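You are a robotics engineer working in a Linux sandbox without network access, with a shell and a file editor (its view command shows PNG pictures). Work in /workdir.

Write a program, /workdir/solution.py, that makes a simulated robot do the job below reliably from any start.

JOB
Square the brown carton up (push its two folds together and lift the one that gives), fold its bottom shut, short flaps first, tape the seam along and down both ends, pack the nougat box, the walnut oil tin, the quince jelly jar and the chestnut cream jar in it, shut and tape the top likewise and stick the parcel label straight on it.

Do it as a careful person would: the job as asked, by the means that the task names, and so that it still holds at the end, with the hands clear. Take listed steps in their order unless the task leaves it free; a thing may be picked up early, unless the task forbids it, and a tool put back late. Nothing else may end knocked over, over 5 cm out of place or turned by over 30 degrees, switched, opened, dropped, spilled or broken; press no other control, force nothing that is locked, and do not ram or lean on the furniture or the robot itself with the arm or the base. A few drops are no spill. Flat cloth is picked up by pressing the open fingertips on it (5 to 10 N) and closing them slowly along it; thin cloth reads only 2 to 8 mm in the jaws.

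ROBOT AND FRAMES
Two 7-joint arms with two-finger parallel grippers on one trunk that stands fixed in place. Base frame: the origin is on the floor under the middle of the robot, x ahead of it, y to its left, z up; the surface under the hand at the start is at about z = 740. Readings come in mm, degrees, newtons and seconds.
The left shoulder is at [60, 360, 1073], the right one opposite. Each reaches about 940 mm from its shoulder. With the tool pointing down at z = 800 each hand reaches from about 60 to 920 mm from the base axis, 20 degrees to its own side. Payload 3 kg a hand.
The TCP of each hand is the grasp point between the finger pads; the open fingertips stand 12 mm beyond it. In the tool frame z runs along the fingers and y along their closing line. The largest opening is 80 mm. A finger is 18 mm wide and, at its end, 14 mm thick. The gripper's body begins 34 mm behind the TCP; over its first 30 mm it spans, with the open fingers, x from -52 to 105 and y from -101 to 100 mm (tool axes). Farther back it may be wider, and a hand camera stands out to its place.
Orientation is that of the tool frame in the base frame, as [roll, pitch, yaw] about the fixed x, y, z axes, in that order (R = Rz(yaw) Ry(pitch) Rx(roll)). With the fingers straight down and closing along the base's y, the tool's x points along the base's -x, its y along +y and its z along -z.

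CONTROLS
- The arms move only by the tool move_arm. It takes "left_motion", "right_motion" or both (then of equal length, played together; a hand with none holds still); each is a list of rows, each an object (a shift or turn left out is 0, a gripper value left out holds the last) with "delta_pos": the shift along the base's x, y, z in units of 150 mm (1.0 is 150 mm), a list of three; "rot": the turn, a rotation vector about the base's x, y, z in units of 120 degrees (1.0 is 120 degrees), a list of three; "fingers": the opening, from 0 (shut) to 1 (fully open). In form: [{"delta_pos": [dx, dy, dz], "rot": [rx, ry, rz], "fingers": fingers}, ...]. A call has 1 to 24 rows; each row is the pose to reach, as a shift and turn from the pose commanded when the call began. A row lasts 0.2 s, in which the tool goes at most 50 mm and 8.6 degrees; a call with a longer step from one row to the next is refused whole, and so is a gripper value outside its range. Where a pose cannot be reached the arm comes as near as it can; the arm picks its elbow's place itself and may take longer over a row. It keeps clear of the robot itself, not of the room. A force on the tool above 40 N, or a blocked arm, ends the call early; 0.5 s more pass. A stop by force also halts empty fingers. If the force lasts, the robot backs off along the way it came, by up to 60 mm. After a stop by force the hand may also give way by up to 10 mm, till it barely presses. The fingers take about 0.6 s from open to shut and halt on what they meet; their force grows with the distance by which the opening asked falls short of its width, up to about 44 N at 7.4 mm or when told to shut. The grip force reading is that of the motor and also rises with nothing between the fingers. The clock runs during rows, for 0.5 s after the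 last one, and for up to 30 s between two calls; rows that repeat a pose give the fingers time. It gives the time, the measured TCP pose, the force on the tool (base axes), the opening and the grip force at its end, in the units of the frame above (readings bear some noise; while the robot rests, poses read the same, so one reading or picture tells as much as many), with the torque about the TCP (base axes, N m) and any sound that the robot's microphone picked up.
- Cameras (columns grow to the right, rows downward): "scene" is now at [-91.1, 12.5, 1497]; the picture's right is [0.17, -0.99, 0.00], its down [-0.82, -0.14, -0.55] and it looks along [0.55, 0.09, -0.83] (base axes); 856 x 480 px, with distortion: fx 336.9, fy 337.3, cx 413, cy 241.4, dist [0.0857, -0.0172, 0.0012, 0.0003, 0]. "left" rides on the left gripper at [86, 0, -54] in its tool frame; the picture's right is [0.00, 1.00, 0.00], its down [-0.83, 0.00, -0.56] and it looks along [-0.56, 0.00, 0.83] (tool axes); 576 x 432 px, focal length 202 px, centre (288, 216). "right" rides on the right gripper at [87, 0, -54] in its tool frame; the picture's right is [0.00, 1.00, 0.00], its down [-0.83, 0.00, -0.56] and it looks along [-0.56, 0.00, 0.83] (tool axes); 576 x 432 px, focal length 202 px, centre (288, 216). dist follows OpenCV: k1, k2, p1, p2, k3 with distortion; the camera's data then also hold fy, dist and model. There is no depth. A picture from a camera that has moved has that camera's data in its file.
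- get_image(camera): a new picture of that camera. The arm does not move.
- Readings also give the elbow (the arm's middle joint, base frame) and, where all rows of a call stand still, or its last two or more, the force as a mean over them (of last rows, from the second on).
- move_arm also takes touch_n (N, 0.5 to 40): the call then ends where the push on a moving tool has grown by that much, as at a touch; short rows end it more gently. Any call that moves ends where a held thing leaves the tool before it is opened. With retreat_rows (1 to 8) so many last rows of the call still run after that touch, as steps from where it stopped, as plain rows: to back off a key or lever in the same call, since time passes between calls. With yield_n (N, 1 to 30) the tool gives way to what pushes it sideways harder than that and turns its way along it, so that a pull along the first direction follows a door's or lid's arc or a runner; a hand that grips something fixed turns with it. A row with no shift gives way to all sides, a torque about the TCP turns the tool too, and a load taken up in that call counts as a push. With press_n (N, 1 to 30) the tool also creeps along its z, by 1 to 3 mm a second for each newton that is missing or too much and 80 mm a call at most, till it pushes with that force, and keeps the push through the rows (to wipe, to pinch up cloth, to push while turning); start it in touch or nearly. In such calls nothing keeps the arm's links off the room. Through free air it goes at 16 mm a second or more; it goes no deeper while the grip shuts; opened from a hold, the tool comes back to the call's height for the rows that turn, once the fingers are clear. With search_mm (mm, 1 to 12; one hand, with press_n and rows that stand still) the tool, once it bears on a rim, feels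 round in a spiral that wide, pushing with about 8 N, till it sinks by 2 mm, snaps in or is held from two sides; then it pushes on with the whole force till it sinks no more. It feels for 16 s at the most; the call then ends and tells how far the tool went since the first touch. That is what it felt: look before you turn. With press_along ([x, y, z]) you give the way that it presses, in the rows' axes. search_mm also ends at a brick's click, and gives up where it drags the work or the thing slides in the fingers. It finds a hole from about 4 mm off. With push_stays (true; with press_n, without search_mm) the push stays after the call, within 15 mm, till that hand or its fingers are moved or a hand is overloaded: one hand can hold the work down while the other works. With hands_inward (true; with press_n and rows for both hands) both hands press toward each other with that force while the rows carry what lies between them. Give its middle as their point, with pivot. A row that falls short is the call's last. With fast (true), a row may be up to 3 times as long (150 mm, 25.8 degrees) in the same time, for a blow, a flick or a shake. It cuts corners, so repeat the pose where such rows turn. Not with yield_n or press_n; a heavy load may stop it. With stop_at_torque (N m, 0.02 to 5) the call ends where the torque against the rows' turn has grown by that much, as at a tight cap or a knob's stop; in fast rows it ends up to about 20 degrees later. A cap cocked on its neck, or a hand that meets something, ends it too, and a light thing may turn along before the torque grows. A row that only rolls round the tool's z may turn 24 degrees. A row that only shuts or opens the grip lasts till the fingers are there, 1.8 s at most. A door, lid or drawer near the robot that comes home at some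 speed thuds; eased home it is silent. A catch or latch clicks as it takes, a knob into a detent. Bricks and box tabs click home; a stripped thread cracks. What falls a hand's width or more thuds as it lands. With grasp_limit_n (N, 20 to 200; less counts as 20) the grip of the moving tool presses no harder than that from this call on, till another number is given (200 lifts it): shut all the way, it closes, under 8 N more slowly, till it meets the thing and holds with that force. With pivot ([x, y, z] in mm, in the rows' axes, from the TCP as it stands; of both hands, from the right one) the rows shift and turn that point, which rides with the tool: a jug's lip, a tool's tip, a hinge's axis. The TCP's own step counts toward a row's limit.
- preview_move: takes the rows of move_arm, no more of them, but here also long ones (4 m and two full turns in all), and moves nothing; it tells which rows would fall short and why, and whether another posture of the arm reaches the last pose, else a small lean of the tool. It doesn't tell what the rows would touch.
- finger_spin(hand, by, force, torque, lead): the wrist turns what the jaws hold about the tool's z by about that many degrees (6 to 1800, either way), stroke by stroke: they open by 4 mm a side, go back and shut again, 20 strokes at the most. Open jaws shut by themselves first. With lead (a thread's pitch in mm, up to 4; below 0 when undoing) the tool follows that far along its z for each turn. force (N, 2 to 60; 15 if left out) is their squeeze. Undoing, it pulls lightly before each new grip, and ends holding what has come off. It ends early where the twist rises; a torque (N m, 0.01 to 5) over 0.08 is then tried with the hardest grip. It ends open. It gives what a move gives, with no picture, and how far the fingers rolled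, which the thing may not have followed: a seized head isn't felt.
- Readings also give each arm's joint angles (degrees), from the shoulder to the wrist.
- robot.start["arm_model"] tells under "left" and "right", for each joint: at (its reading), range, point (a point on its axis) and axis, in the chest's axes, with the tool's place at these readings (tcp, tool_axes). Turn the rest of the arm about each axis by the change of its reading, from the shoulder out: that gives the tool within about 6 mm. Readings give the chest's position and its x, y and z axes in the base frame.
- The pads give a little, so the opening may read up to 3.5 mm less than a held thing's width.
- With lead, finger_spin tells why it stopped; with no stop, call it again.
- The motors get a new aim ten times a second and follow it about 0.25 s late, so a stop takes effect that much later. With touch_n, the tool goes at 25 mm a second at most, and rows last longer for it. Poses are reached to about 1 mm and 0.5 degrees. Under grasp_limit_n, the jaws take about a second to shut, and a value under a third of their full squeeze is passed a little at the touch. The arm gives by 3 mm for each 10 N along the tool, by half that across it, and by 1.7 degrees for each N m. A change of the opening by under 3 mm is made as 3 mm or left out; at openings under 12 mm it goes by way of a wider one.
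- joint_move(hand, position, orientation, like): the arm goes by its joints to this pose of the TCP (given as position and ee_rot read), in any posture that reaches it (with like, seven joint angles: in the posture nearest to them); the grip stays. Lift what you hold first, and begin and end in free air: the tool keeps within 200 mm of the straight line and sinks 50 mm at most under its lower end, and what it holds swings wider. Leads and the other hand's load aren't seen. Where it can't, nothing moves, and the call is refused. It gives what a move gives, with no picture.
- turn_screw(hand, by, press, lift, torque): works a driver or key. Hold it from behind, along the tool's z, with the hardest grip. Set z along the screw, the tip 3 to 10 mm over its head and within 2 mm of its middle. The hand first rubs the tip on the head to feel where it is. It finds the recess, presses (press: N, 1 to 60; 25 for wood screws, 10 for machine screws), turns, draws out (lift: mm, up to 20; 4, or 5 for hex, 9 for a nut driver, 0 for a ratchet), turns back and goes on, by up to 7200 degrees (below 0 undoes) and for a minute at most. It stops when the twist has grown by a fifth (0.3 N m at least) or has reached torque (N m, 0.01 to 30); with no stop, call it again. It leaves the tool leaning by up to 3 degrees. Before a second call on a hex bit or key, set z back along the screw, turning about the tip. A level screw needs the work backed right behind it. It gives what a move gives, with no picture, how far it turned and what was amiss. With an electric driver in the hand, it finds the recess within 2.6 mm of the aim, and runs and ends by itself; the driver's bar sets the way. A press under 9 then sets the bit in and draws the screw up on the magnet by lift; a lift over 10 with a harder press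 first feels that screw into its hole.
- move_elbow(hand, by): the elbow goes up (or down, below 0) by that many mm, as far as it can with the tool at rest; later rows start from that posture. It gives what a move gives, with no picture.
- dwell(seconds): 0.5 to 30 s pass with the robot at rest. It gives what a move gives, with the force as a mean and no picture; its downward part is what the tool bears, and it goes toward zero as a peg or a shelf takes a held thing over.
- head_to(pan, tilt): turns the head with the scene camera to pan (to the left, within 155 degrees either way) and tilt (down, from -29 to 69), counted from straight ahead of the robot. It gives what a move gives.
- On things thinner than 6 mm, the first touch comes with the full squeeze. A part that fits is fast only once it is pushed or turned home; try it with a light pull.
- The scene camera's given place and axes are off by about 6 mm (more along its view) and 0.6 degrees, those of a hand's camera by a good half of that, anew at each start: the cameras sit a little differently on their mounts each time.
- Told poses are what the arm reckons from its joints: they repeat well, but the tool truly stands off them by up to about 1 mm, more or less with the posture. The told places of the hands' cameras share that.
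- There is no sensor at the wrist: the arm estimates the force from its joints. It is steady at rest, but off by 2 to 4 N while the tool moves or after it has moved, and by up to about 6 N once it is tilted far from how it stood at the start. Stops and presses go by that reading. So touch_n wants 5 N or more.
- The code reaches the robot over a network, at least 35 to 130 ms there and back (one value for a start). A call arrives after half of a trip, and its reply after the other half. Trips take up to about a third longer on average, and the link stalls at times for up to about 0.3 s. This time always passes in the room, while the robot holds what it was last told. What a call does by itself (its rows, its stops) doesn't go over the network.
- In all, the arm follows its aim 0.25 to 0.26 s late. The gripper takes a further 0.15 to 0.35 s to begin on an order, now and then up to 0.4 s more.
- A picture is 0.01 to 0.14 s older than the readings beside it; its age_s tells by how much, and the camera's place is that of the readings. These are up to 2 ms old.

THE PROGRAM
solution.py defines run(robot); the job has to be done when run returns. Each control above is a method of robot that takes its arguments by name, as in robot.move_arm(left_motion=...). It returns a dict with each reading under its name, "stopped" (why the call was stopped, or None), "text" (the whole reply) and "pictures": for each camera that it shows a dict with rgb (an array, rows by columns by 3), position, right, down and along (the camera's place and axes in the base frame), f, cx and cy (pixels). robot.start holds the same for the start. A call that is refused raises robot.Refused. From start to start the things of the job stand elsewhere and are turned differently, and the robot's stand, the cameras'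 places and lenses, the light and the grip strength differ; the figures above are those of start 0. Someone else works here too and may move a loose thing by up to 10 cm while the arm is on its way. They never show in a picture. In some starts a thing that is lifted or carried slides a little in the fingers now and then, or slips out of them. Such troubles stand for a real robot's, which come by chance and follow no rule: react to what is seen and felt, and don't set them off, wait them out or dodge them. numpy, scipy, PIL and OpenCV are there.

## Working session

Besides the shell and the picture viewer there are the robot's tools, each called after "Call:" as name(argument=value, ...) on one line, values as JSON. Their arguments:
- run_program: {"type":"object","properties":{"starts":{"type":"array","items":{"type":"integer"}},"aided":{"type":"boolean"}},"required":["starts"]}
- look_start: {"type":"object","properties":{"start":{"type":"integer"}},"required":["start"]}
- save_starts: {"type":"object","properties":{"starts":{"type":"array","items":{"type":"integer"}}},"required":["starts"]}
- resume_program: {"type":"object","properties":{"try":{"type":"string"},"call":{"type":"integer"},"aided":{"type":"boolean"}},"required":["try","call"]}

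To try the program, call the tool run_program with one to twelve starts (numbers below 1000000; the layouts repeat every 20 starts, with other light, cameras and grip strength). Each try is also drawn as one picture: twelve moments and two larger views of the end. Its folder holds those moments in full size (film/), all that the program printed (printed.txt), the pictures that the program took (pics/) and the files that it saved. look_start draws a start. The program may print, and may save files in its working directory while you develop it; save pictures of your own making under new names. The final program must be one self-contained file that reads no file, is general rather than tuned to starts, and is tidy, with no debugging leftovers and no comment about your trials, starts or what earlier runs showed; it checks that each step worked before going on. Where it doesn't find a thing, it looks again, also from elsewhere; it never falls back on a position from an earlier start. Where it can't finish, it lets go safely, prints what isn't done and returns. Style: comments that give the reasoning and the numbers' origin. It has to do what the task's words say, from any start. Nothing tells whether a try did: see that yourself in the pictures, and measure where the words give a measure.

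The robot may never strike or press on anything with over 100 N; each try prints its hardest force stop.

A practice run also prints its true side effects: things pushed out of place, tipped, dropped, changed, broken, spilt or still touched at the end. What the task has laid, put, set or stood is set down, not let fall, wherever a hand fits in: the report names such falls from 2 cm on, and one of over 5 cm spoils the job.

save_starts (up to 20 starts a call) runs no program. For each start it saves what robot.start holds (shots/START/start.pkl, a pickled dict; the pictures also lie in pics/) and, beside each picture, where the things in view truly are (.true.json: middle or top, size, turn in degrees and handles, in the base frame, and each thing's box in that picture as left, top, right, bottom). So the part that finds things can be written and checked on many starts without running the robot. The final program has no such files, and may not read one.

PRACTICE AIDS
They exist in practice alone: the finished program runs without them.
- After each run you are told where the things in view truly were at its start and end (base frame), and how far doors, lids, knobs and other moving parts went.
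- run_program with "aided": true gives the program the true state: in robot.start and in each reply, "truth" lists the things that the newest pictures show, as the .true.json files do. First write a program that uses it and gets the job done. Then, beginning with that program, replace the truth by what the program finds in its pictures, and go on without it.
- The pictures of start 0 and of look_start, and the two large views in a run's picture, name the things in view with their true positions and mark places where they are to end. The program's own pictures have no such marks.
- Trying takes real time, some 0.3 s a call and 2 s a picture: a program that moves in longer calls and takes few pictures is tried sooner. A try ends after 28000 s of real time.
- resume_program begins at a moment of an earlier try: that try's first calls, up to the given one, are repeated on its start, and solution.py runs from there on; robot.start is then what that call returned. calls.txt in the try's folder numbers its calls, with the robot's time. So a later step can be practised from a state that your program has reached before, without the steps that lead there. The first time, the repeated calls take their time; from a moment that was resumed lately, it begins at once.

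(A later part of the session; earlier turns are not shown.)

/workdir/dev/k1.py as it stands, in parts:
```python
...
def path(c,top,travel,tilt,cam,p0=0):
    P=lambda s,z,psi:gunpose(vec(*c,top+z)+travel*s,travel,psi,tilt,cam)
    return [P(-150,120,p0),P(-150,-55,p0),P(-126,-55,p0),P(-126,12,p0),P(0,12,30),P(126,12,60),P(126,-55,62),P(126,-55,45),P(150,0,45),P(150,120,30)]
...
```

```bash
cd /workdir; cat dev/lay.py; python3 dev/lay.py; cat dev/lib0.py
```

```text
import json,numpy as np,pickle,sys
sys.path.insert(0,'/workdir/dev')
def T(s):
    out={}
    for c in ('left','right','scene'):
        d=json.load(open(f'/workdir/shots/{s}/pics/000_{c}.true.json')); t=d['things'] if isinstance(d,dict) else d
        out.update({x['name']:x for x in t})
    return out
if __name__=='__main__':
  for s in range(20):
    t=T(s); f=lambda n:('%4d %4d %4d'%(*t[n]['centre'][:2],t[n]['yaw'])) if n in t else ' '*14
    g=min(t[n]['centre'][1]-(60 if 'feeder' in n else 30) for n in t if any(k in n for k in('jar','tin','nougat','feeder')))
    print('%2d'%s,'C',f('brown carton'),'| gun',f('red tape gun'),'| leaf',f('leaflet'),'| feed',f('label feeder'),'| nou',f('nougat box'),'| gy %d'%g)
 0 C  420  -57  -92 | gun  402 -414   13 | leaf  712 -142  -91 | feed  506  142  -79 | nou  260  105 -107 | gy 72
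 1 C  409 -202  -98 | gun  401 -617   13 | leaf  663 -262 -104 | feed  484  137  -78 | nou  369  122   90 | gy -45
 2 C                | gun  475 -437   16 | leaf  814 -179  -87 | feed  601  149  -75 | nou  454  354   41 | gy 89
 3 C  559 -110 -111 | gun                | leaf                | feed  672  131 -115 | nou  510  194  128 | gy 28
 4 C  385  -75  -90 | gun                | leaf  734 -150  -90 | feed  531  160  -90 | nou  411  174  -61 | gy 49
 5 C  389 -236  -78 | gun                | leaf  717 -340  -93 | feed  577   32  -68 | nou  380   33  178 | gy -93
 6 C  485 -125  -90 | gun  514 -526   10 | leaf  834 -200  -90 | feed  631  110  -90 | nou  549  222  -14 | gy -1
 7 C  421 -110  -64 | gun                | leaf  792 -160  -83 | feed  587  139  -82 | nou  330  257  119 | gy 50
 8 C  558 -106  -74 | gun                | leaf  867 -241  -81 | feed  625  121  -93 | nou  417  208   -9 | gy -18
 9 C  535 -125  -90 | gun                | leaf                | feed  681  110  -90 | nou  557  164  108 | gy 19
10 C                | gun  411 -544   11 | leaf                | feed  573  132 -101 | nou  280  222 -166 | gy -41
11 C  425 -163  -66 | gun                | leaf  791 -169  -87 | feed  576   76  -84 | nou  551  262   19 | gy 16
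12 C  356  -67  -91 | gun                | leaf  806   18  -94 | feed  431  171  -95 | nou  301  184   35 | gy 111
13 C  505 -144  -99 | gun                | leaf                | feed  635  194  -77 | nou  505   42  -88 | gy 12
14 C                | gun                | leaf  734 -250  -90 | feed  531   60  -90 | nou  349   55   97 | gy 0
15 C  488 -181  -96 | gun                | leaf                | feed  680   37  -65 | nou  538   51  -99 | gy -29
16 C  385  -75  -90 | gun                | leaf  734 -150  -90 | feed  531  160  -90 | nou  395  267   75 | gy 80
17 C  525  -28  -81 | gun                | leaf  793 -116  -88 | feed                | nou  374  145  -99 | gy 115
18 C  535 -176  -71 | gun                | leaf                | feed  698  105  -90 | nou  608  236 -176 | gy 0
19 C  682 -180  -85 | gun                | leaf                | feed  774  144  -97 | nou  628  192 -124 | gy -41
import numpy as np, cv2, time, pickle
from scipy.spatial.transform import Rotation as Rot
np.set_printoptions(precision=1,suppress=True,linewidth=160)
def unit(v):
    v=np.asarray(v,float); return v/np.linalg.norm(v)
def rot(axis,deg): return Rot.from_rotvec(unit(axis)*np.radians(deg)).as_matrix()
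X,Y,Z=np.eye(3)
DOWN=np.diag([-1.,1,-1])
def frame(z,x):
    z=unit(z); x=unit(np.asarray(x,float)-z*np.dot(x,z)); return np.column_stack([x,np.cross(z,x),z])
class Bot:
    def __init__(s,robot):
        s.r=robot; s.last=robot.start; s.cmd={h:s.meas(h) for h in('left','right')}
    def meas(s,h):
        return np.array(s.last[h+'_position'],float),Rot.from_euler('xyz',s.last[h+'_ee_rot'],degrees=True).as_matrix()
    def show(s,tag=''):
        l=s.last
        print(tag,'t',l['t'],l['stopped'])
        for h in('left','right'):
            print('   ',h,l[h+'_position'],l[h+'_ee_rot'],'F',l[h+'_ft_force'],'T',l[h+'_ft_torque'],'w',l[h+'_gripper_width'],'q',l[h+'_joint angles'])
    def play(s,paths,fingers={},**kw):
        n=len(next(iter(paths.values())))
        for a in range(0,n,24):
            args={}
            for h,P in paths.items():
                p0,R0=s.cmd[h]; rows=[]
                for p,R in P[a:a+24]:
                    row={'delta_pos':((p-p0)/150).tolist(),'rot':(Rot.from_matrix(R@R0.T).as_rotvec(degrees=True)/120).tolist()}
                    if h in fingers: row['fingers']=fingers[h]/80
                    rows.append(row)
                args[h+'_motion']=rows
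            s.last=s.r.move_arm(**args,**kw)
            short=[l for l in s.last['text'].split('\n') if 'out of reach' in l]
            if short: log('SHORT',short)
            for h,P in paths.items():
                s.cmd[h]=s.meas(h) if s.last['stopped'] or short else P[a:a+24][-1]
            if s.last['stopped'] or short: break
        return s.last
    def go(s,step=40,turn=8,fingers={},n=1,**kw):
        goals={h:kw.pop(h) for h in('left','right') if h in kw}
        for h,(p,R) in goals.items():
            p0,R0=s.cmd[h]
            n=max(n,int(np.ceil(np.linalg.norm(p-p0)/step)),int(np.ceil(np.degrees(Rot.from_matrix(R@R0.T).magnitude())/turn)))
        paths={}
        for h,(p,R) in goals.items():
            p0,R0=s.cmd[h]; rv=Rot.from_matrix(R@R0.T).as_rotvec()
            paths[h]=[(p0+(np.asarray(p,float)-p0)*k/n,Rot.from_rotvec(rv*k/n).as_matrix()@R0) for k in range(1,n+1)]
        return s.play(paths,fingers,**kw)
    def pic(s,c):
        r=s.r.get_image(camera=c); s.img=r
        return r['pictures'][c]
    def look(s,h,cam,target,R=None,up=-X):
        a=unit(np.asarray(target,float)-cam)
        Rc=frame(a,up); Rt=Rc@frame([-.5626,0,.8268],X).T
        return np.asarray(cam,float)-Rt@np.array([86.,0,-54]),Rt
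A=lambda *v:np.array(v,float)
LOG=open('log.txt','w')
def log(*a):
    print(*a,file=LOG); LOG.flush()
def truth(rep):
    t=rep.get('truth') or []
    if isinstance(t,dict): t=t['things']
    return {x['name']:x for x in t}
def tr(b,tag='',rep=None):
    T=truth(rep or b.last); l=b.last
    s=' '.join('%s=%.0f'%(''.join(w[0] for w in n.split()[2:]),x['now']) for n,x in sorted(T.items()) if 'now' in x)
    c=T.get('brown carton')
    log('%s t=%.1f'%(tag,l['t']),'STOP:'+l['stopped'] if l['stopped'] else '',s,(c['centre'],c['yaw'],c['tilt']) if c else '')
    log('      '+' | '.join('%s %s F%s w%.1f'%(h[0],np.round(l[h+'_position'],1),np.round(l[h+'_ft_force'],1),l[h+'_gripper_width']) for h in('left','right')))
def th(b):
    T=truth(b.last)
    for n in('left','right'):
        if 'brown carton %s wall'%n in T: return T['brown carton %s wall'%n]['now']
    return 180-T['brown carton back wall']['now'] if 'brown carton back wall' in T else -1
def gl(b,t):
    x=truth(b.last).get('red tape gun'); l=b.last
    log(t,x and (x['centre'],x['tilt']),'F',l['right_ft_force'],'T',l['right_ft_torque'],'p',l['right_position'],'w',l['right_gripper_width'],(l['stopped'] or '')[:60],[k for k in l['text'].split('\n') if 'ound' in k or 'hear' in k])
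def carton(b):
    """centre of the walls, axes (u along the seam, n front->back, w towards the top flaps), wall angle"""
    T=truth(b.last); g=lambda n:T.get('brown carton '+n)
    l,r,k=g('left wall'),g('right wall'),g('back wall'); f=T.get('brown carton')
    w=np.array((l or r or k)['axis'],float); w=-w
    if l and r: c=(A(*l['centre'])+r['centre'])/2
    else: c=(A(*f['centre'])+k['centre'])/2
    if f and k: c=(A(*f['centre'])+k['centre'])/2
    return c,(unit(A(*r['centre'])-l['centre']) if l and r else None),w,th(b)
def flaps(b,end):
    T=truth(b.last); return ' '.join('%s=%.0f'%(s[0],T['brown carton %s %s flap'%(s,end)]['now']) for s in('left','right','front','back') if 'brown carton %s %s flap'%(s,end) in T)
def squeeze(c,u,side,az,k,g=45,half=113.5):
    out=u*side; R=rot(u,az)@rot(np.cross(Z,out),g)@frame(-Z,out)
    return c+out*(half-k)-R@A(-9,0,12),R
```

```bash
cd /workdir && cat src/b_sight.py; for f in f5 h5 dry; do echo "#### $f"; cat dev/$f.py; done; cat /tmp/r.py; ls runs | tail -5; tail -30 runs/079*/log.txt
```

```text
# ------------------------------------------------------------------------------------------------------- sight
# A thing is found by its outline: its shape is a list of convex parts (arrays of corners), its colour a box in
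# (log red/green, log blue/green, log green), counted from the table's colour so that light and cast drop out.
# The last number says how far from the box a colour still counts in part.

ANY = (-9, 9)
COLOURS = {
    'table': [((-0.08, 0.06), (-0.08, 0.1), (-0.45, 0.3), 0.2)],
    'card': [((0.25, 0.45), (-0.65, -0.3), ANY, 0.36), ((0.4, 0.62), (-1.4, -0.6), ANY, 0.36)],     # bare or taped
    'tape': [((0.42, 0.75), (-1.6, -0.8), ANY, 0.4)],
    'red': [((0.9, 2.5), (-0.6, 0.2), ANY, 0.7)],
    'red lid': [((0.9, 2.5), (-0.6, 0.2), (-1.1, 9), 0.7), ((0.3, 0.9), (-0.12, 0.2), (-0.3, 9), 0.2)],  # or glare
    'yellow': [((0.12, 0.32), (-1.1, -0.55), (-0.1, 9), 0.4)],
    'green': [((-0.9, -0.18), (-1.3, -0.35), ANY, 0.35)],
    'paper': [((0.0, 0.2), (-0.25, 0.0), (0.4, 9), 0.35)],
    'dark': [((-0.15, 0.12), (-0.15, 0.25), (-9, -0.65), 0.4)],
}


class View:
    """A picture, freed of distortion, with its camera."""

    def __init__(self, name, picture, told, error):
        self.name, self.told, self.error = name, told, error
        self.focal, self.centre = vec(picture['f'], picture.get('fy', picture['f'])), vec(picture['cx'], picture['cy'])
        rgb = np.asarray(picture['rgb'], np.float32)
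        if 'dist' in picture:
            lens = np.array([[self.focal[0], 0, self.centre[0]], [0, self.focal[1], self.centre[1]], [0, 0, 1]])
            rgb = cv2.undistort(rgb, lens, vec(*picture['dist']))
        self.clear = (rgb.max(2) > 0).astype(np.float32)
        logs = np.log(cv2.GaussianBlur(rgb, (0, 0), 0.7) + 4)
        self.tones = np.dstack([logs[..., 0] - logs[..., 1], logs[..., 2] - logs[..., 1], logs[..., 1]])
        self.rgb, self.masks = rgb, {}

    def camera(self, error=None):
        """The camera's place and axes, corrected by a shift (mm) and a turn (degrees) in its own axes."""
        error, (position, axes) = self.error if error is None else error, self.told
        return position + axes @ error[:3], axes @ Rotation.from_rotvec(error[3:], degrees=True).as_matrix()

    def project(self, points, error=None):
        position, axes = self.camera(error)
        seen = (points - position) @ axes
        return seen[..., :2] / np.maximum(seen[..., 2:], 10) * self.focal + self.centre - 0.5

    def hide(self, parts):
        """Marks what lies behind these parts of the robot as unknown."""
        position, axes = self.camera()
        for part in parts:
            if ((part - position) @ axes[:, 2]).min() > 20:
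                cv2.fillConvexPoly(self.clear, cv2.convexHull(np.int32(self.project(part))), 0)

    def sample(self, image, pixels):
        return cv2.remap(image, pixels.astype(np.float32), None, cv2.INTER_LINEAR)

    def table_tone(self):
        """The table is the coolest colour in the stretch that it covers wherever it stands."""
        pixels = self.project(Plan(vec(700, -100, TABLE), (200, 550), 10).points)
        tones = self.sample(self.tones, pixels)[self.sample(self.clear, pixels) > 0.99]
        tones = tones[tones[:, 2] > np.median(tones[:, 2]) - 0.4]
        warmth = tones[:, 0] - tones[:, 1]
        return np.median(tones[warmth < np.percentile(warmth, 40)], 0)

    def mask(self, colour):
        """How well each pixel fits a colour, from 0 to 1."""
        if colour not in self.masks:
            fits = []
            for *box, soft in COLOURS[colour]:
                low, high = np.float32(box).T
                off = np.linalg.norm(self.tones - np.clip(self.tones, low, high), axis=2)
                fits.append(np.clip(1 - off / soft, 0, 1))
            self.masks[colour] = np.max(fits, 0)
        return self.masks[colour]

    def edges(self, colour, pixels, parts, reach):
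        """Where the picture has a colour's edge near the outline of projected parts.

        Gives the outline's points as mixes of the parts' corners, their outward normals, and how many pixels
        out the edge lies (nan where there is none).
        """
        firsts = np.cumsum([0] + [len(part) for part in parts])
        filled, mixes, normals = np.zeros(self.clear.shape, np.uint8), [], []
        for first, last in zip(firsts, firsts[1:]):
            hull = first + cv2.convexHull(np.float32(pixels[first:last]), returnPoints=False)[:, 0]
            cv2.fillConvexPoly(filled, np.int32(np.round(pixels[hull] * 8)), 1, shift=3)
            for a, b in zip(hull, np.roll(hull, -1)):
                side = pixels[b] - pixels[a]
                count = min(int(np.linalg.norm(side) / 3 + 0.7), 60)
                for share in (np.arange(count) + 0.5) / max(count, 1):
                    mixes.append(np.zeros(len(pixels)))
                    mixes[-1][[a, b]] = 1 - share, share
                    normals.append(unit([side[1], -side[0]]))
        mixes, normals = np.reshape(mixes, (-1, len(pixels))), np.reshape(normals, (-1, 2))
        steps = np.arange(-reach - 2, reach + 2.1, 0.5)
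        lines = (mixes @ pixels)[:, None] + normals[:, None] * steps[:, None]
        if not len(lines):
            return mixes, normals, np.zeros(0)
        outer = self.sample(filled, lines)[:, (steps >= 1.5) & (steps <= 3)].max(1) == 0
        use = outer & (self.sample(self.clear, lines).min(1) > 0.99)
        profiles = self.sample(self.mask(colour), lines)[use]
        drop = profiles[:, :-8] - profiles[:, 8:]           # over 2 pixels to either side
        slope = np.maximum(profiles[:, 3:-5] - profiles[:, 5:-3], 0)
        best = np.argmax((drop + slope) * (1 - 0.4 * np.abs(steps[4:-4]) / reach), 1)
        weights = slope ** 2 * (np.abs(np.arange(drop.shape[1]) - best[:, None]) <= 4)
        offsets = weights @ steps[4:-4] / (weights.sum(1) + 1e-9)
        return mixes[use], normals[use], np.where(drop[np.arange(len(best)), best] > 0.35, offsets, np.nan)

    def agreement(self, colour, parts):
        """How many more pixels of this colour than of others the parts cover."""
        filled = np.zeros(self.clear.shape, np.uint8)
        for part in parts:
            cv2.fillConvexPoly(filled, cv2.convexHull(np.int32(np.round(self.project(part) * 8))), 1, shift=3)
        return ((2 * self.mask(colour) - 1) * self.clear)[filled > 0].sum()


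class Plan:
    """A level grid round a point, on which pictures are laid out as seen from above."""

    def __init__(self, centre, reach, cell):
        xs, ys = (np.arange(-(r // cell), r // cell + 1) * cell for r in reach)
        self.points = centre + np.stack(np.meshgrid(xs, ys, [0], indexing='ij'), -1)[:, :, 0]
        self.centre, self.cell = centre, cell

    def of(self, view, colour):
        """From -1 (not that colour) to 1, or 0 where the camera can't tell; and where it can."""
        pixels = view.project(self.points)
        clear = view.sample(view.clear, pixels)
        return (2 * view.sample(view.mask(colour), pixels) - 1) * clear, clear

    def shadow(self, view, parts):
        """The cells that parts cover as a camera sees them."""
        eye, cells = view.camera()[0], np.zeros(self.points.shape[:2], np.uint8)
        for part in parts:
            flat = eye + (part - eye) * ((self.centre[2] - eye[2]) / np.minimum(part[:, 2:] - eye[2], -20))
            corners = (flat - self.points[0, 0])[:, 1::-1] / self.cell
            cv2.fillConvexPoly(cells, cv2.convexHull(np.int32(np.round(corners * 8))), 1, shift=3)
        return cells


def put(parts, foot, yaw):
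    """Parts given in a thing's own axes, with that thing standing at a place."""
    return [part @ turn(Z, yaw).T + level(foot) for part in parts]


def box(xs, ys, zs):
    return np.stack(np.meshgrid(xs, ys, zs, indexing='ij'), -1).reshape(-1, 3).astype(float)


def drum(x, y, radius, zs):
    return np.array([vec(x, y, z) + radius * heading(a) for z in zs for a in range(0, 360, 15)])


def search(views, shape, around, reach, yaws, allowed=None):
    """The place and yaw near a point at which a shape ({colour: parts}) fits best, and how well (up to 1).

    The shape's outline is slid over the plan view: inside it the colour counts for, just outside against.
    """
    corners = np.vstack([part for parts in shape.values() for part in parts])
    size = np.linalg.norm(corners[:, :2], axis=1).max()
    cell, height = np.clip(size / 30, 2, 5), corners[:, 2].mean()
    span = cell * ((size + np.ptp(corners[:, 2]) + 25) // cell)
    reach = cell * (np.broadcast_to(reach, 2) // cell)
    small, large, spots = (Plan(level(around, TABLE + height), r, cell) for r in
                           ((span + 0.1,) * 2, reach + span + 0.1, reach + 0.1))
    plans = {(view, colour): large.of(view, colour) for view in views for colour in shape}
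    veto = 0 if allowed is None else 9 * ~allowed(spots.points)
    best = (-np.inf, None, None)
    for yaw in yaws:
        score = seen = 0
        for (view, colour), (plan, clear) in plans.items():
            inside = small.shadow(view, put(shape[colour], around, yaw))
            rim = cv2.dilate(inside, np.ones((9, 9), np.uint8)) - inside
            weights = np.float32(inside / inside.sum() - rim / max(rim.sum(), 1))
            score += cv2.matchTemplate(plan, weights, cv2.TM_CCORR)
            seen += cv2.matchTemplate(clear, np.abs(weights), cv2.TM_CCORR)
        score = score / np.maximum(seen, 2 * len(shape)) - veto
        if score.max() > best[0]:
            best = score.max(), level(spots.points[np.unravel_index(score.argmax(), score.shape)]), yaw
    return best[1], best[2], best[0]


def adjust(views, shape_of, start, doubt, errors_of=None, reaches=(8, 5, 3, 3)):
    """Draws a shape's outline onto the edges in the pictures by adjusting the numbers that it depends on.

    doubt says how far each number may be off. Gives the numbers and the share of the outline that was found.
    """
    def pixels_of(numbers):
        shape = shape_of(numbers)
        return shape, {(view, colour): view.project(np.vstack(parts), errors_of and errors_of(numbers, view))
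                       for view in views for colour, parts in shape.items()}

    start, doubt = vec(*start), vec(*doubt)
    numbers, found = start.copy(), 0
    for reach in reaches:
        shape, pixels = pixels_of(numbers)
        nudged = [pixels_of(numbers + nudge)[1] for nudge in np.diag(doubt * 0.01)]
        slopes, offsets = [], []
        for key, corners in pixels.items():
            mixes, normals, offset = key[0].edges(key[1], corners, shape[key[1]], reach)
            slopes.append(np.array([((mixes @ (n[key] - corners)) * normals).sum(1) * 100 for n in nudged]).T)
            offsets.append(offset)
        slopes, offsets = np.vstack(slopes), np.concatenate(offsets)
        seen, change = ~np.isnan(offsets), np.zeros(len(start))
        slopes, offsets, drift = slopes[seen], offsets[seen], (numbers - start) / doubt
        for scale in reach * vec(1, 0.5, 0.3, 0.2, 0.2):    # stray edges count less and less
            weighted = slopes.T / (1 + ((offsets - slopes @ change) / scale) ** 2) ** 2
            change = np.linalg.solve(weighted @ slopes + np.eye(len(start)), weighted @ offsets - drift)
        numbers += change * doubt
        found = np.sum(np.abs(offsets - slopes @ change) < 1.2) / max(len(seen), 12)
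    return numbers, found

#### f5
def run(robot):
    b=boot(robot)
    c=vec(514,-247.5,866); u=turn(Z,-91)@X; v=np.cross(Z,u)
    def edge(H,n,a,k): return H+n*(-76*sind(a)+3.5*cosd(a))+Z*(76*cosd(a)+3.5*sind(a)-k)
    def play(hand,way,tag):
        b.move(**{hand:way[0]}); b.move(**{hand:way[1]},step=3); tr(b,'touch')
        for i in range(2,len(way),6):
            b.move(**{hand:way[i:i+6]},step=4); tr(b,tag+'%d'%(5*(i+4)))
    K=lambda a:np.interp(a,[0,15,30],[1.5,1.5,0])
    out=unit(-u-v); RL=leaning(out,out,30)
    way=[place(edge(c-u*75-v*75+Z*51,-v,a,k)-v*np.interp(a,[30,90],[0,22]),RL,(-9,0,12)) for a,k in [(0,-15)]+[(a,K(a)) for a in range(0,91,5)]]
    far=shifted(way[0],-u*200+Z*40)
    b.prepare(fingers=0,left=[far]+way); b.move(left=far); play('left',way,'f'); b.picture('scene'); check(b,'front')
    b.rise('right'); tr(b,'R off')
    b.move(left=way[:6:-1],step=8); b.move(left=[way[0],far]); tr(b,'L off'); b.picture('scene')
    check(b,'three')
#### h5
def pose_now(b):
    T=truth(b.robot.get_image(camera='scene')); f=T['brown carton']; u=turn(Z,f['yaw'])@X
    return vec(*f['centre'])+np.cross(Z,u)*76.8*(1 if f['centre'][2]>830 else -1),u
def spin(b,c,u,to,top):
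    v=np.cross(Z,u)
    n=max((u,-u,v,-v),key=lambda d:-d[0]); long_=abs(n@v)>.7
    t=np.cross(n,Z); half,arm=(78.5,85) if long_ else (113.5,55)
    ways={}
    for hand,s,lean in (('left',1,25),('right',-1,10)):
        R=leaning(n*s,n*s,lean); p=c+s*(n*half+t*arm); p[2]=top-25
        p0=place(p,R,(-9,0,12)); w=[shifted(p0,n*s*20+Z*70),shifted(p0,n*s*20),p0]
        for k in range(1,7):
            Q=turn(Z,-15*k); w.append((c+(to-c)*k/6+Q@(p0[0]-c),Q@R))
        w+=[shifted(w[-1],Q@n*s*15),shifted(w[-1],Q@n*s*15+Z*70)]; ways[hand]=w
    b.prepare(fingers=0,**ways)
    for i,j,step in ((0,1,45),(1,2,20),(2,3,5),(3,6,12),(6,9,12),(9,11,20)):
        b.move(step=step,**{h:w[i:j] for h,w in ways.items()}); tr(b,'spin%d'%j)
def run(robot):
    b=boot(robot)
    to=vec(515,-247,866)
    for k in range(2):
        b.rise('left','right'); c,u=pose_now(b); note(c,u); spin(b,c,u,to,920.5)
    b.rise('left','right'); c,u=pose_now(b); note(c,u); check(b,'spun')
#### dry
"""kinematics-only stand-in for the robot: dry.py [start] runs solution.py for reachability"""
import sys,pickle,runpy,os,numpy as np
sys.path.insert(0,'/workdir/src'); sys.path.insert(0,'/workdir/dev')
from a_motion import Arm,HANDS,Rotation
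import lay
class Dry:
    class Refused(Exception): pass
    def __init__(s,n):
        s.start=pickle.load(open(f'/workdir/shots/{n}/start.pkl','rb')); s.start['truth']=list(lay.T(n).values())
        s.arm={h:Arm(s.start,h) for h in HANDS}; s.q={h:np.radians([s.start[h+'_joint angles']]) for h in HANDS}
        s.cmd={h:(np.array(s.start[h+'_position']),Rotation.from_euler('xyz',s.start[h+'_ee_rot'],degrees=True).as_matrix()) for h in HANDS}
        s.w={h:80 for h in HANDS}
    def rep(s,text=''):
        r=dict(s.start,text=text,stopped=None)
        for h in HANDS:
            r[h+'_position']=list(s.cmd[h][0]); r[h+'_ee_rot']=list(Rotation.from_matrix(s.cmd[h][1]).as_euler('xyz',degrees=True)); r[h+'_joint angles']=list(np.degrees(s.q[h][0])); r[h+'_gripper_width']=s.w[h]
        return r
    def move_arm(s,**kw):
        t=''
        for h in HANDS:
            p0,R0=s.cmd[h]
            for row in kw.get(h+'_motion',[]):
                s.cmd[h]=(p0+150*np.array(row.get('delta_pos',[0,0,0])),Rotation.from_rotvec(120*np.array(row.get('rot',[0,0,0.])),degrees=True).as_matrix()@R0)
                s.q[h],miss=s.arm[h].solve(s.q[h],s.cmd[h],4)
                if miss[0]>2: t='%s out of reach %s'%(h,np.degrees(s.q[h][0]).round())
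                if 'fingers' in row: s.w[h]=80*row['fingers']
        return s.rep(t)
    def joint_move(s,hand,position,orientation,like):
        s.cmd[hand]=(np.array(position),Rotation.from_euler('xyz',orientation,degrees=True).as_matrix()); s.q[hand]=np.radians([like]); return s.rep()
    def __getattr__(s,k): return lambda **kw:s.rep()
if __name__=='__main__':
    os.makedirs('/tmp/dry',exist_ok=True); os.chdir('/tmp/dry')
    try: runpy.run_path('/workdir/solution.py')['run'](Dry(int(sys.argv[1]) if sys.argv[1:] else 6))
    except Exception as e:
        import traceback; print(''.join(traceback.format_exception(e)[-3:]))
    os.system('grep -e ^plan log.txt')
def run(robot):
    try:
        rig=Rig(Counted(robot)); eyes=Eyes(rig); t=time.process_time(); flat=eyes.survey(); note('flat',*versus(eyes,'carton',flat),time.process_time()-t,rig.robot.n)
        pickle.dump(dict(things={n:(b.foot,b.yaw) for n,b in eyes.things.items()},table=eyes.table.foot,flat=(flat.foot,flat.yaw)),open('layout.pkl','wb'))
    except Exception: note(traceback.format_exc()[-900:])
077_start3
077_start5
077_start7
078_start19
079_start19
  plan left (34, False, array([-31., -31.,   0., 140.,   0.,  71., -31.]))
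  plan right (34, True, array([-21., -26., -15., 135.,  -7.,  70., -32.]))
  carton [ 686.  -258.7  -84.7    4.7    5.1    1.2    3.7   -1.3] 0.87 0.84
  spot leaflet [ 974.1 -201.7 -101.3] 0.49 0.91
  spot label feeder [761.2 145.  -96.7] 0.46 0.74 ERR [-0.5 -0.5] 0.3
  spot tape gun [ 700.1 -608.4   11.1] 0.49 0.61
  spot nougat box [619.1 192.5  55.7] 0.74 0.69 ERR [-8.9  0.5] -0.3
  spot walnut oil tin [709.4 -10.9  85.5] 0.45 0.53 ERR [-0.6  0.1] -49.5
  spot quince jelly jar [561.7   3.2  -0.2] 0.51 0.45 ERR [ 0.7 -2.8] 0
  spot chestnut cream jar [621.4  75.5  -0.1] 0.68 0.67 ERR [-1.6 -2.5] 0
  plan right (30, True, array([-0., 14., 11., 92., -3., 74., 11.]))
  plan right (19, True, array([ 8., 14.,  2., 92., -0., 74., 99.]))
  plan right (30, False, array([ 11.,  13.,  -2.,  92.,   1.,  74., -81.]))
  plan right (22, False, array([-21.,  24.,  -1.,  76.,   0.,  79., -21.]))
  plan right (34, True, array([-28., -25.,  -9., 135.,  -4.,  70., -35.]))
  plan left (15, False, array([36., 26., -5., 74.,  2., 80., 31.]))
  plan left (15, True, array([ 26.,  26.,   9.,  74.,  -4.,  80., -56.]))
  plan left (14, False, array([ 75.,  43., -67.,  72.,  39.,  88., 103.]))
  plan left (21, False, array([18., 26., -1., 74.,  1., 80., 17.]))
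  plan left (34, True, array([ 17.,   4.,  -0., 105.,   0.,  71.,  17.]))
calibrated [ 3.2 -1.4  9.1 -0.1 -0.4  0.2  2.   3.8  0.9 -0.   0.1 -0.3 -1.8 -1.1 -1.7 -0.2  0.2 -0.1] 0.87
  spot leaflet [ 968.8 -197.2 -101.7] 0.58 0.69 ERR [ 0.8 -0.2] 0.3
  spot label feeder [761.5 145.9 -96.4] 0.63 0.98 ERR [-0.2  0.4] 0.6
  spot tape gun [ 700.8 -607.1   12.2] 0.68 0.83 ERR [-0.2  0.9] 0.2
  spot nougat box [626.2 191.7  56. ] 0.8 0.97 ERR [-1.8 -0.3] 0.0
  spot walnut oil tin [710.5 -10.3 136.4] 0.62 0.65 ERR [0.5 0.7] 1.4
  spot quince jelly jar [560.6   6.6   3.7] 0.61 0.57 ERR [-0.4  0.6] 0
  spot chestnut cream jar [622.8  77.5   1.7] 0.81 0.79 ERR [-0.2 -0.5] 0
flat ERR [0.4 1.7] 0.1 0.0 [0. 0. 0. 0.] 12.487536613 57
```

View /workdir/start0/pics/000_scene.png

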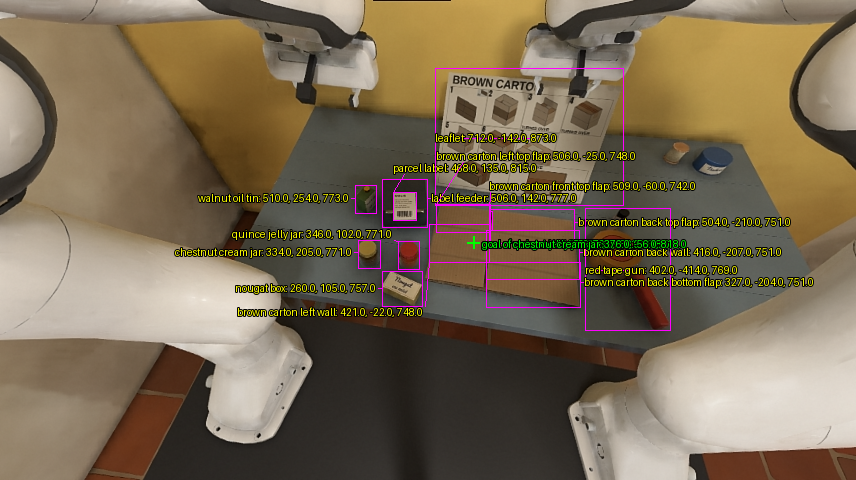

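```bash
cd /workdir && grep -v '^ *plan' runs/070*/log.txt | cut -c1-150; grep -v '^ *plan' runs/072*/log.txt | cut -c1-170 | head -34; python3 - <<'E'
import sys; sys.path.insert(0,'dev'); import lay
for s in range(20):
    t=lay.T(s)
    if 'brown carton' in t and 'brown carton back wall' in t: print(s,t['brown carton back wall']['centre'][1]-t['brown carton']['centre'][1],end='; ')
E
```

```text
swing right [  0.  -6.   9. 114.   3.  92.   7.] None
  feel 3.5 [-0.6 -0.7 -0.5 -0.9  1.8  4.4  6.9]
short #441  l37 r1 f-26 b-14 ([434.0, -168.0, 792.0], 91.0, 90) L [ 1.  0. -1.] R [-1. -3.  5.] []
short #443  l110 f-26 b-14 ([434.0, -169.0, 792.0], 91.0, 90) L [ 1.  0. -2.] R [0. 1. 3.] []
rest #444  l57 r1 f-26 b-14 ([434.0, -169.0, 792.0], 91.0, 90) L [ 1.  2. -2.] R [0. 2. 0.] []
  feel 2.5 [0.6 0.8 1.8 1.1 3.2 5.8]
short #455  l57 r36 f-26 b-14 ([434.0, -169.0, 792.0], 91.0, 90) L [-1. -0. -3.] R [-1.  2.  3.] []
short #457  l75 r110 f-26 b-14 ([434.0, -168.0, 792.0], 90.0, 90) L [-1. -0. -3.] R [-1. -1.  5.] []
rest #458  l57 r56 f-26 b-14 ([434.0, -168.0, 792.0], 90.0, 90) L [ 0.  0. -3.] R [-0.  1.  0.] []
over #460  l57 r56 f-26 b-14 ([434.0, -168.0, 792.0], 90.0, 90) L [-1.  2. -0.] R [ 1. -1.  1.] []
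half #461  l57 r67 f-26 b-14 ([434.0, -168.0, 792.0], 90.0, 90) L [-1.  2. -0.] R [-1.  0.  1.] []
held #462  l87 r87 f-26 b-14 ([434.0, -170.0, 792.0], 90.0, 90) L [-1.  2. -1.] R [0. 0. 5.] []
swing left [ 74. -54. -37. 158. -45.  41.  25.] None
front #466  l87 r87 f-26 b-14 ([434.0, -170.0, 792.0], 90.0, 90) L [-2. -1.  2.] R [ 1. -1.  5.] []
front #467  l87 r87 f4 b-14 ([434.0, -170.0, 792.0], 90.0, 90) L [-4.  1. -1.] R [ 1. -1.  4.] []
front #468  l87 r87 f52 b-14 ([435.0, -170.0, 792.0], 90.0, 90) L [-2.  4.  3.] R [ 1. -1.  5.] []
f90 #470  l90 r90 f87 b-14 ([434.0, -171.0, 792.0], 91.0, 90) L [4. 3. 5.] R [0. 0. 0.] []
swing right [ -19.   23.    5.   78.   15.  108. -149.] None
back #476  l90 r90 f88 b-14 ([433.0, -171.0, 792.0], 91.0, 90) L [2. 4. 3.] R [ 2. -2.  3.] []
back #477  l90 r90 f88 b11 ([433.0, -171.0, 792.0], 91.0, 90) L [2. 4. 3.] R [ 2. -0.  0.] []
back #478  l90 r90 f88 b52 ([433.0, -171.0, 792.0], 91.0, 90) L [1. 2. 3.] R [ 2. -4.  3.] []
back #479  l90 r90 f88 b89 ([433.0, -171.0, 792.0], 91.0, 90) L [2. 2. 3.] R [-3.  1.  6.] []
off #482  l86 r86 f44 b41 ([432.0, -168.0, 792.0], 89.0, 90) L [ 1. -0. -1.] R [-0.  0.  0.] []
swing left [ 10. -29.  -1. 139.  -0.  70.   9.] None
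== checkpoint four 485
swing right [ 36.  11. -82. 112.  38.  57. 107.] None
22.1
l last):
  File "solution.py", line 362, in run
    try: main(boot(robot))
         ~~~~^^^^^^^^^^^^^
  File "solution.py", line 400, in main
    b.prepare(right=way); gl(b,'over'); b.move(right=way[0])
    ~~~~~~~~~^^^^^^^^^^^
  File "solution.py", line 254, in prepare
    raise Trouble(f'the {hand} arm has no posture for this step')
<run_path>.Trouble: the right arm has no posture for this step

swing left [ 31.   2.   7. 109.   9.  63. -56.] None
swing right [  5. -20.  -3. 131.  10.  68. -90.] None
swing left [ 10. -29.  -1. 139.  -1.  70.   9.] None
swing right [-31. -18.  -0. 129.  -0.  69. -32.] None
[ 506.2 -216.8  792.3] [ 48.5 -87.5  -0. ]
[-0.8 -0.5 -0.2]
swing left [  52.  -13.   -2.  133.  -16.   33. -183.] None
hold #502  l87 r87 f53 b35 ([439.0, -254.0, 792.0], 119.0) ([593.0, 110.0, 815.0], -90.0, 0, [60.0, 90.0, 0.0], [814.0, 816.0]) L [2. 2. 2.] R [ 0. -1.  2.] []
hold #503  l87 r87 f49 b50 ([439.0, -255.0, 792.0], 119.0) ([593.0, 110.0, 815.0], -90.0, 0, [60.0, 90.0, 0.0], [814.0, 816.0]) L [2. 3. 1.] R [ 0. -1.  2.] []
hold #504  l87 r87 f52 b54 ([439.0, -254.0, 792.0], 119.0) ([593.0, 110.0, 815.0], -90.0, 0, [60.0, 90.0, 0.0], [814.0, 816.0]) L [-2.  2.  2.] R [ 0. -1.  2.] []
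hold #505  l89 r89 f79 b78 ([439.0, -254.0, 792.0], 119.0) ([593.0, 110.0, 815.0], -90.0, 0, [60.0, 90.0, 0.0], [814.0, 816.0]) L [-1.  2. 11.] R [ 0. -1.  2.] []
  feel 7.5 -0.9r 0.1r 0.3r 0.2r 1.8r
held #511  l90 r90 f88 b87 ([439.0, -254.0, 792.0], 119.0) ([593.0, 110.0, 815.0], -90.0, 0, [60.0, 90.0, 0.0], [814.0, 816.0]) L [-2.  4. 12.] R [ 0. -1.  2.] []
swing right [ 36.  12. -83. 112.  39.  58. 106.] None
22.1
swing right [ -5.   0. -20. 124.  84.  62. -81.] None
over #522 th90 l90 / l90 r90 f90 b89 [ 506.5 -217.   792. ] (119.0, 90) L [-0.  4. 11.] R [-1.  1. -3.]
       gun [ 0.4  0.3 -3.9] [-93.3 -17.7   3.9] T [-2.8 -1.1 -1.2] []
== checkpoint ready 522
off -15.738511545083487
  feel 4.5 1.0r -0.2r 0.0r 3.0r 4.5r 4.5r 5.2r
touch #531 th90 l90 / l90 r90 f90 b89 [ 506.5 -217.   792. ] (119.0, 90) L [-0.  4. 11.] R [ 2. -4. -3.]
       gun [ 0.1  0.7 -3.7] [-92.6 -17.5   4.2] T [-6.6 -4.3 -0.1] []
z-40 #532 th90 l90 / l90 r90 f90 b89 [ 506.5 -217.   792. ] (119.0, 90) L [-0.  4. 10.] R [ 0. -4. -4.] heard: snap, rip
       gun [-0.1  1.4 -4.5] [-92.9 -18.3   3.7] T [-7.4 -4.8 -0.8] []
z-20 #533 th90 l90 / l90 r90 f90 b89 [ 506.5 -217.   792. ] (119.0, 90) L [ 0.  4. 10.] R [ 0. -2. -2.] heard: rip
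       gun [-0.7  1.4 -3.8] [-92.9 -17.8   3.6] T [-6.2 -2.5 -0.6] []
z-4 #534 th90 l90 / l90 r90 f90 b89 [ 506.5 -217.   792. ] (119.0, 90) L [ 0.  3. 10.] R [ 1. -3. -3.] heard: rip
       gun [-0.7  1.5 -4.1] [-93.  -19.1   3.7] T [-7.6 -4.1 -0.1] []
corner #535 th90 l90 / l90 r90 f90 b89 [ 506.5 -217.   792. ] (119.0, 90) L [ 0.  3. 10.] R [-0. -1. -3.]
       gun [ 0.3  0.  -3.7] [-92.4 -17.5   3.7] T [-0.6 -1.3  1.1] []
  feel 4.5 -1.0r -1.2r -0.2r 0.0r 1.0r 4.6r 7.1r
x-70 #544 th90 l90 / l90 r90 f90 b90 [ 506.5 -217.   792. ] (119.0, 90) L [ 0.  3. 10.] R [-0. -1.  5.] heard: rip
       gun [ 1.   0.3 -3.9] [-93.  -16.6   3.6] T [2.1 2.7 0.5] []
0 -150.0; 1 -149.0; 3 -140.0; 4 -150.0; 5 -147.0; 6 -150.0; 7 -135.0; 8 -144.0; 9 -150.0; 11 -136.0; 12 -150.0; 13 -148.0; 15 -149.0; 16 -150.0; 17 -148.0; 18 -143.0; 19 -149.0; 
```

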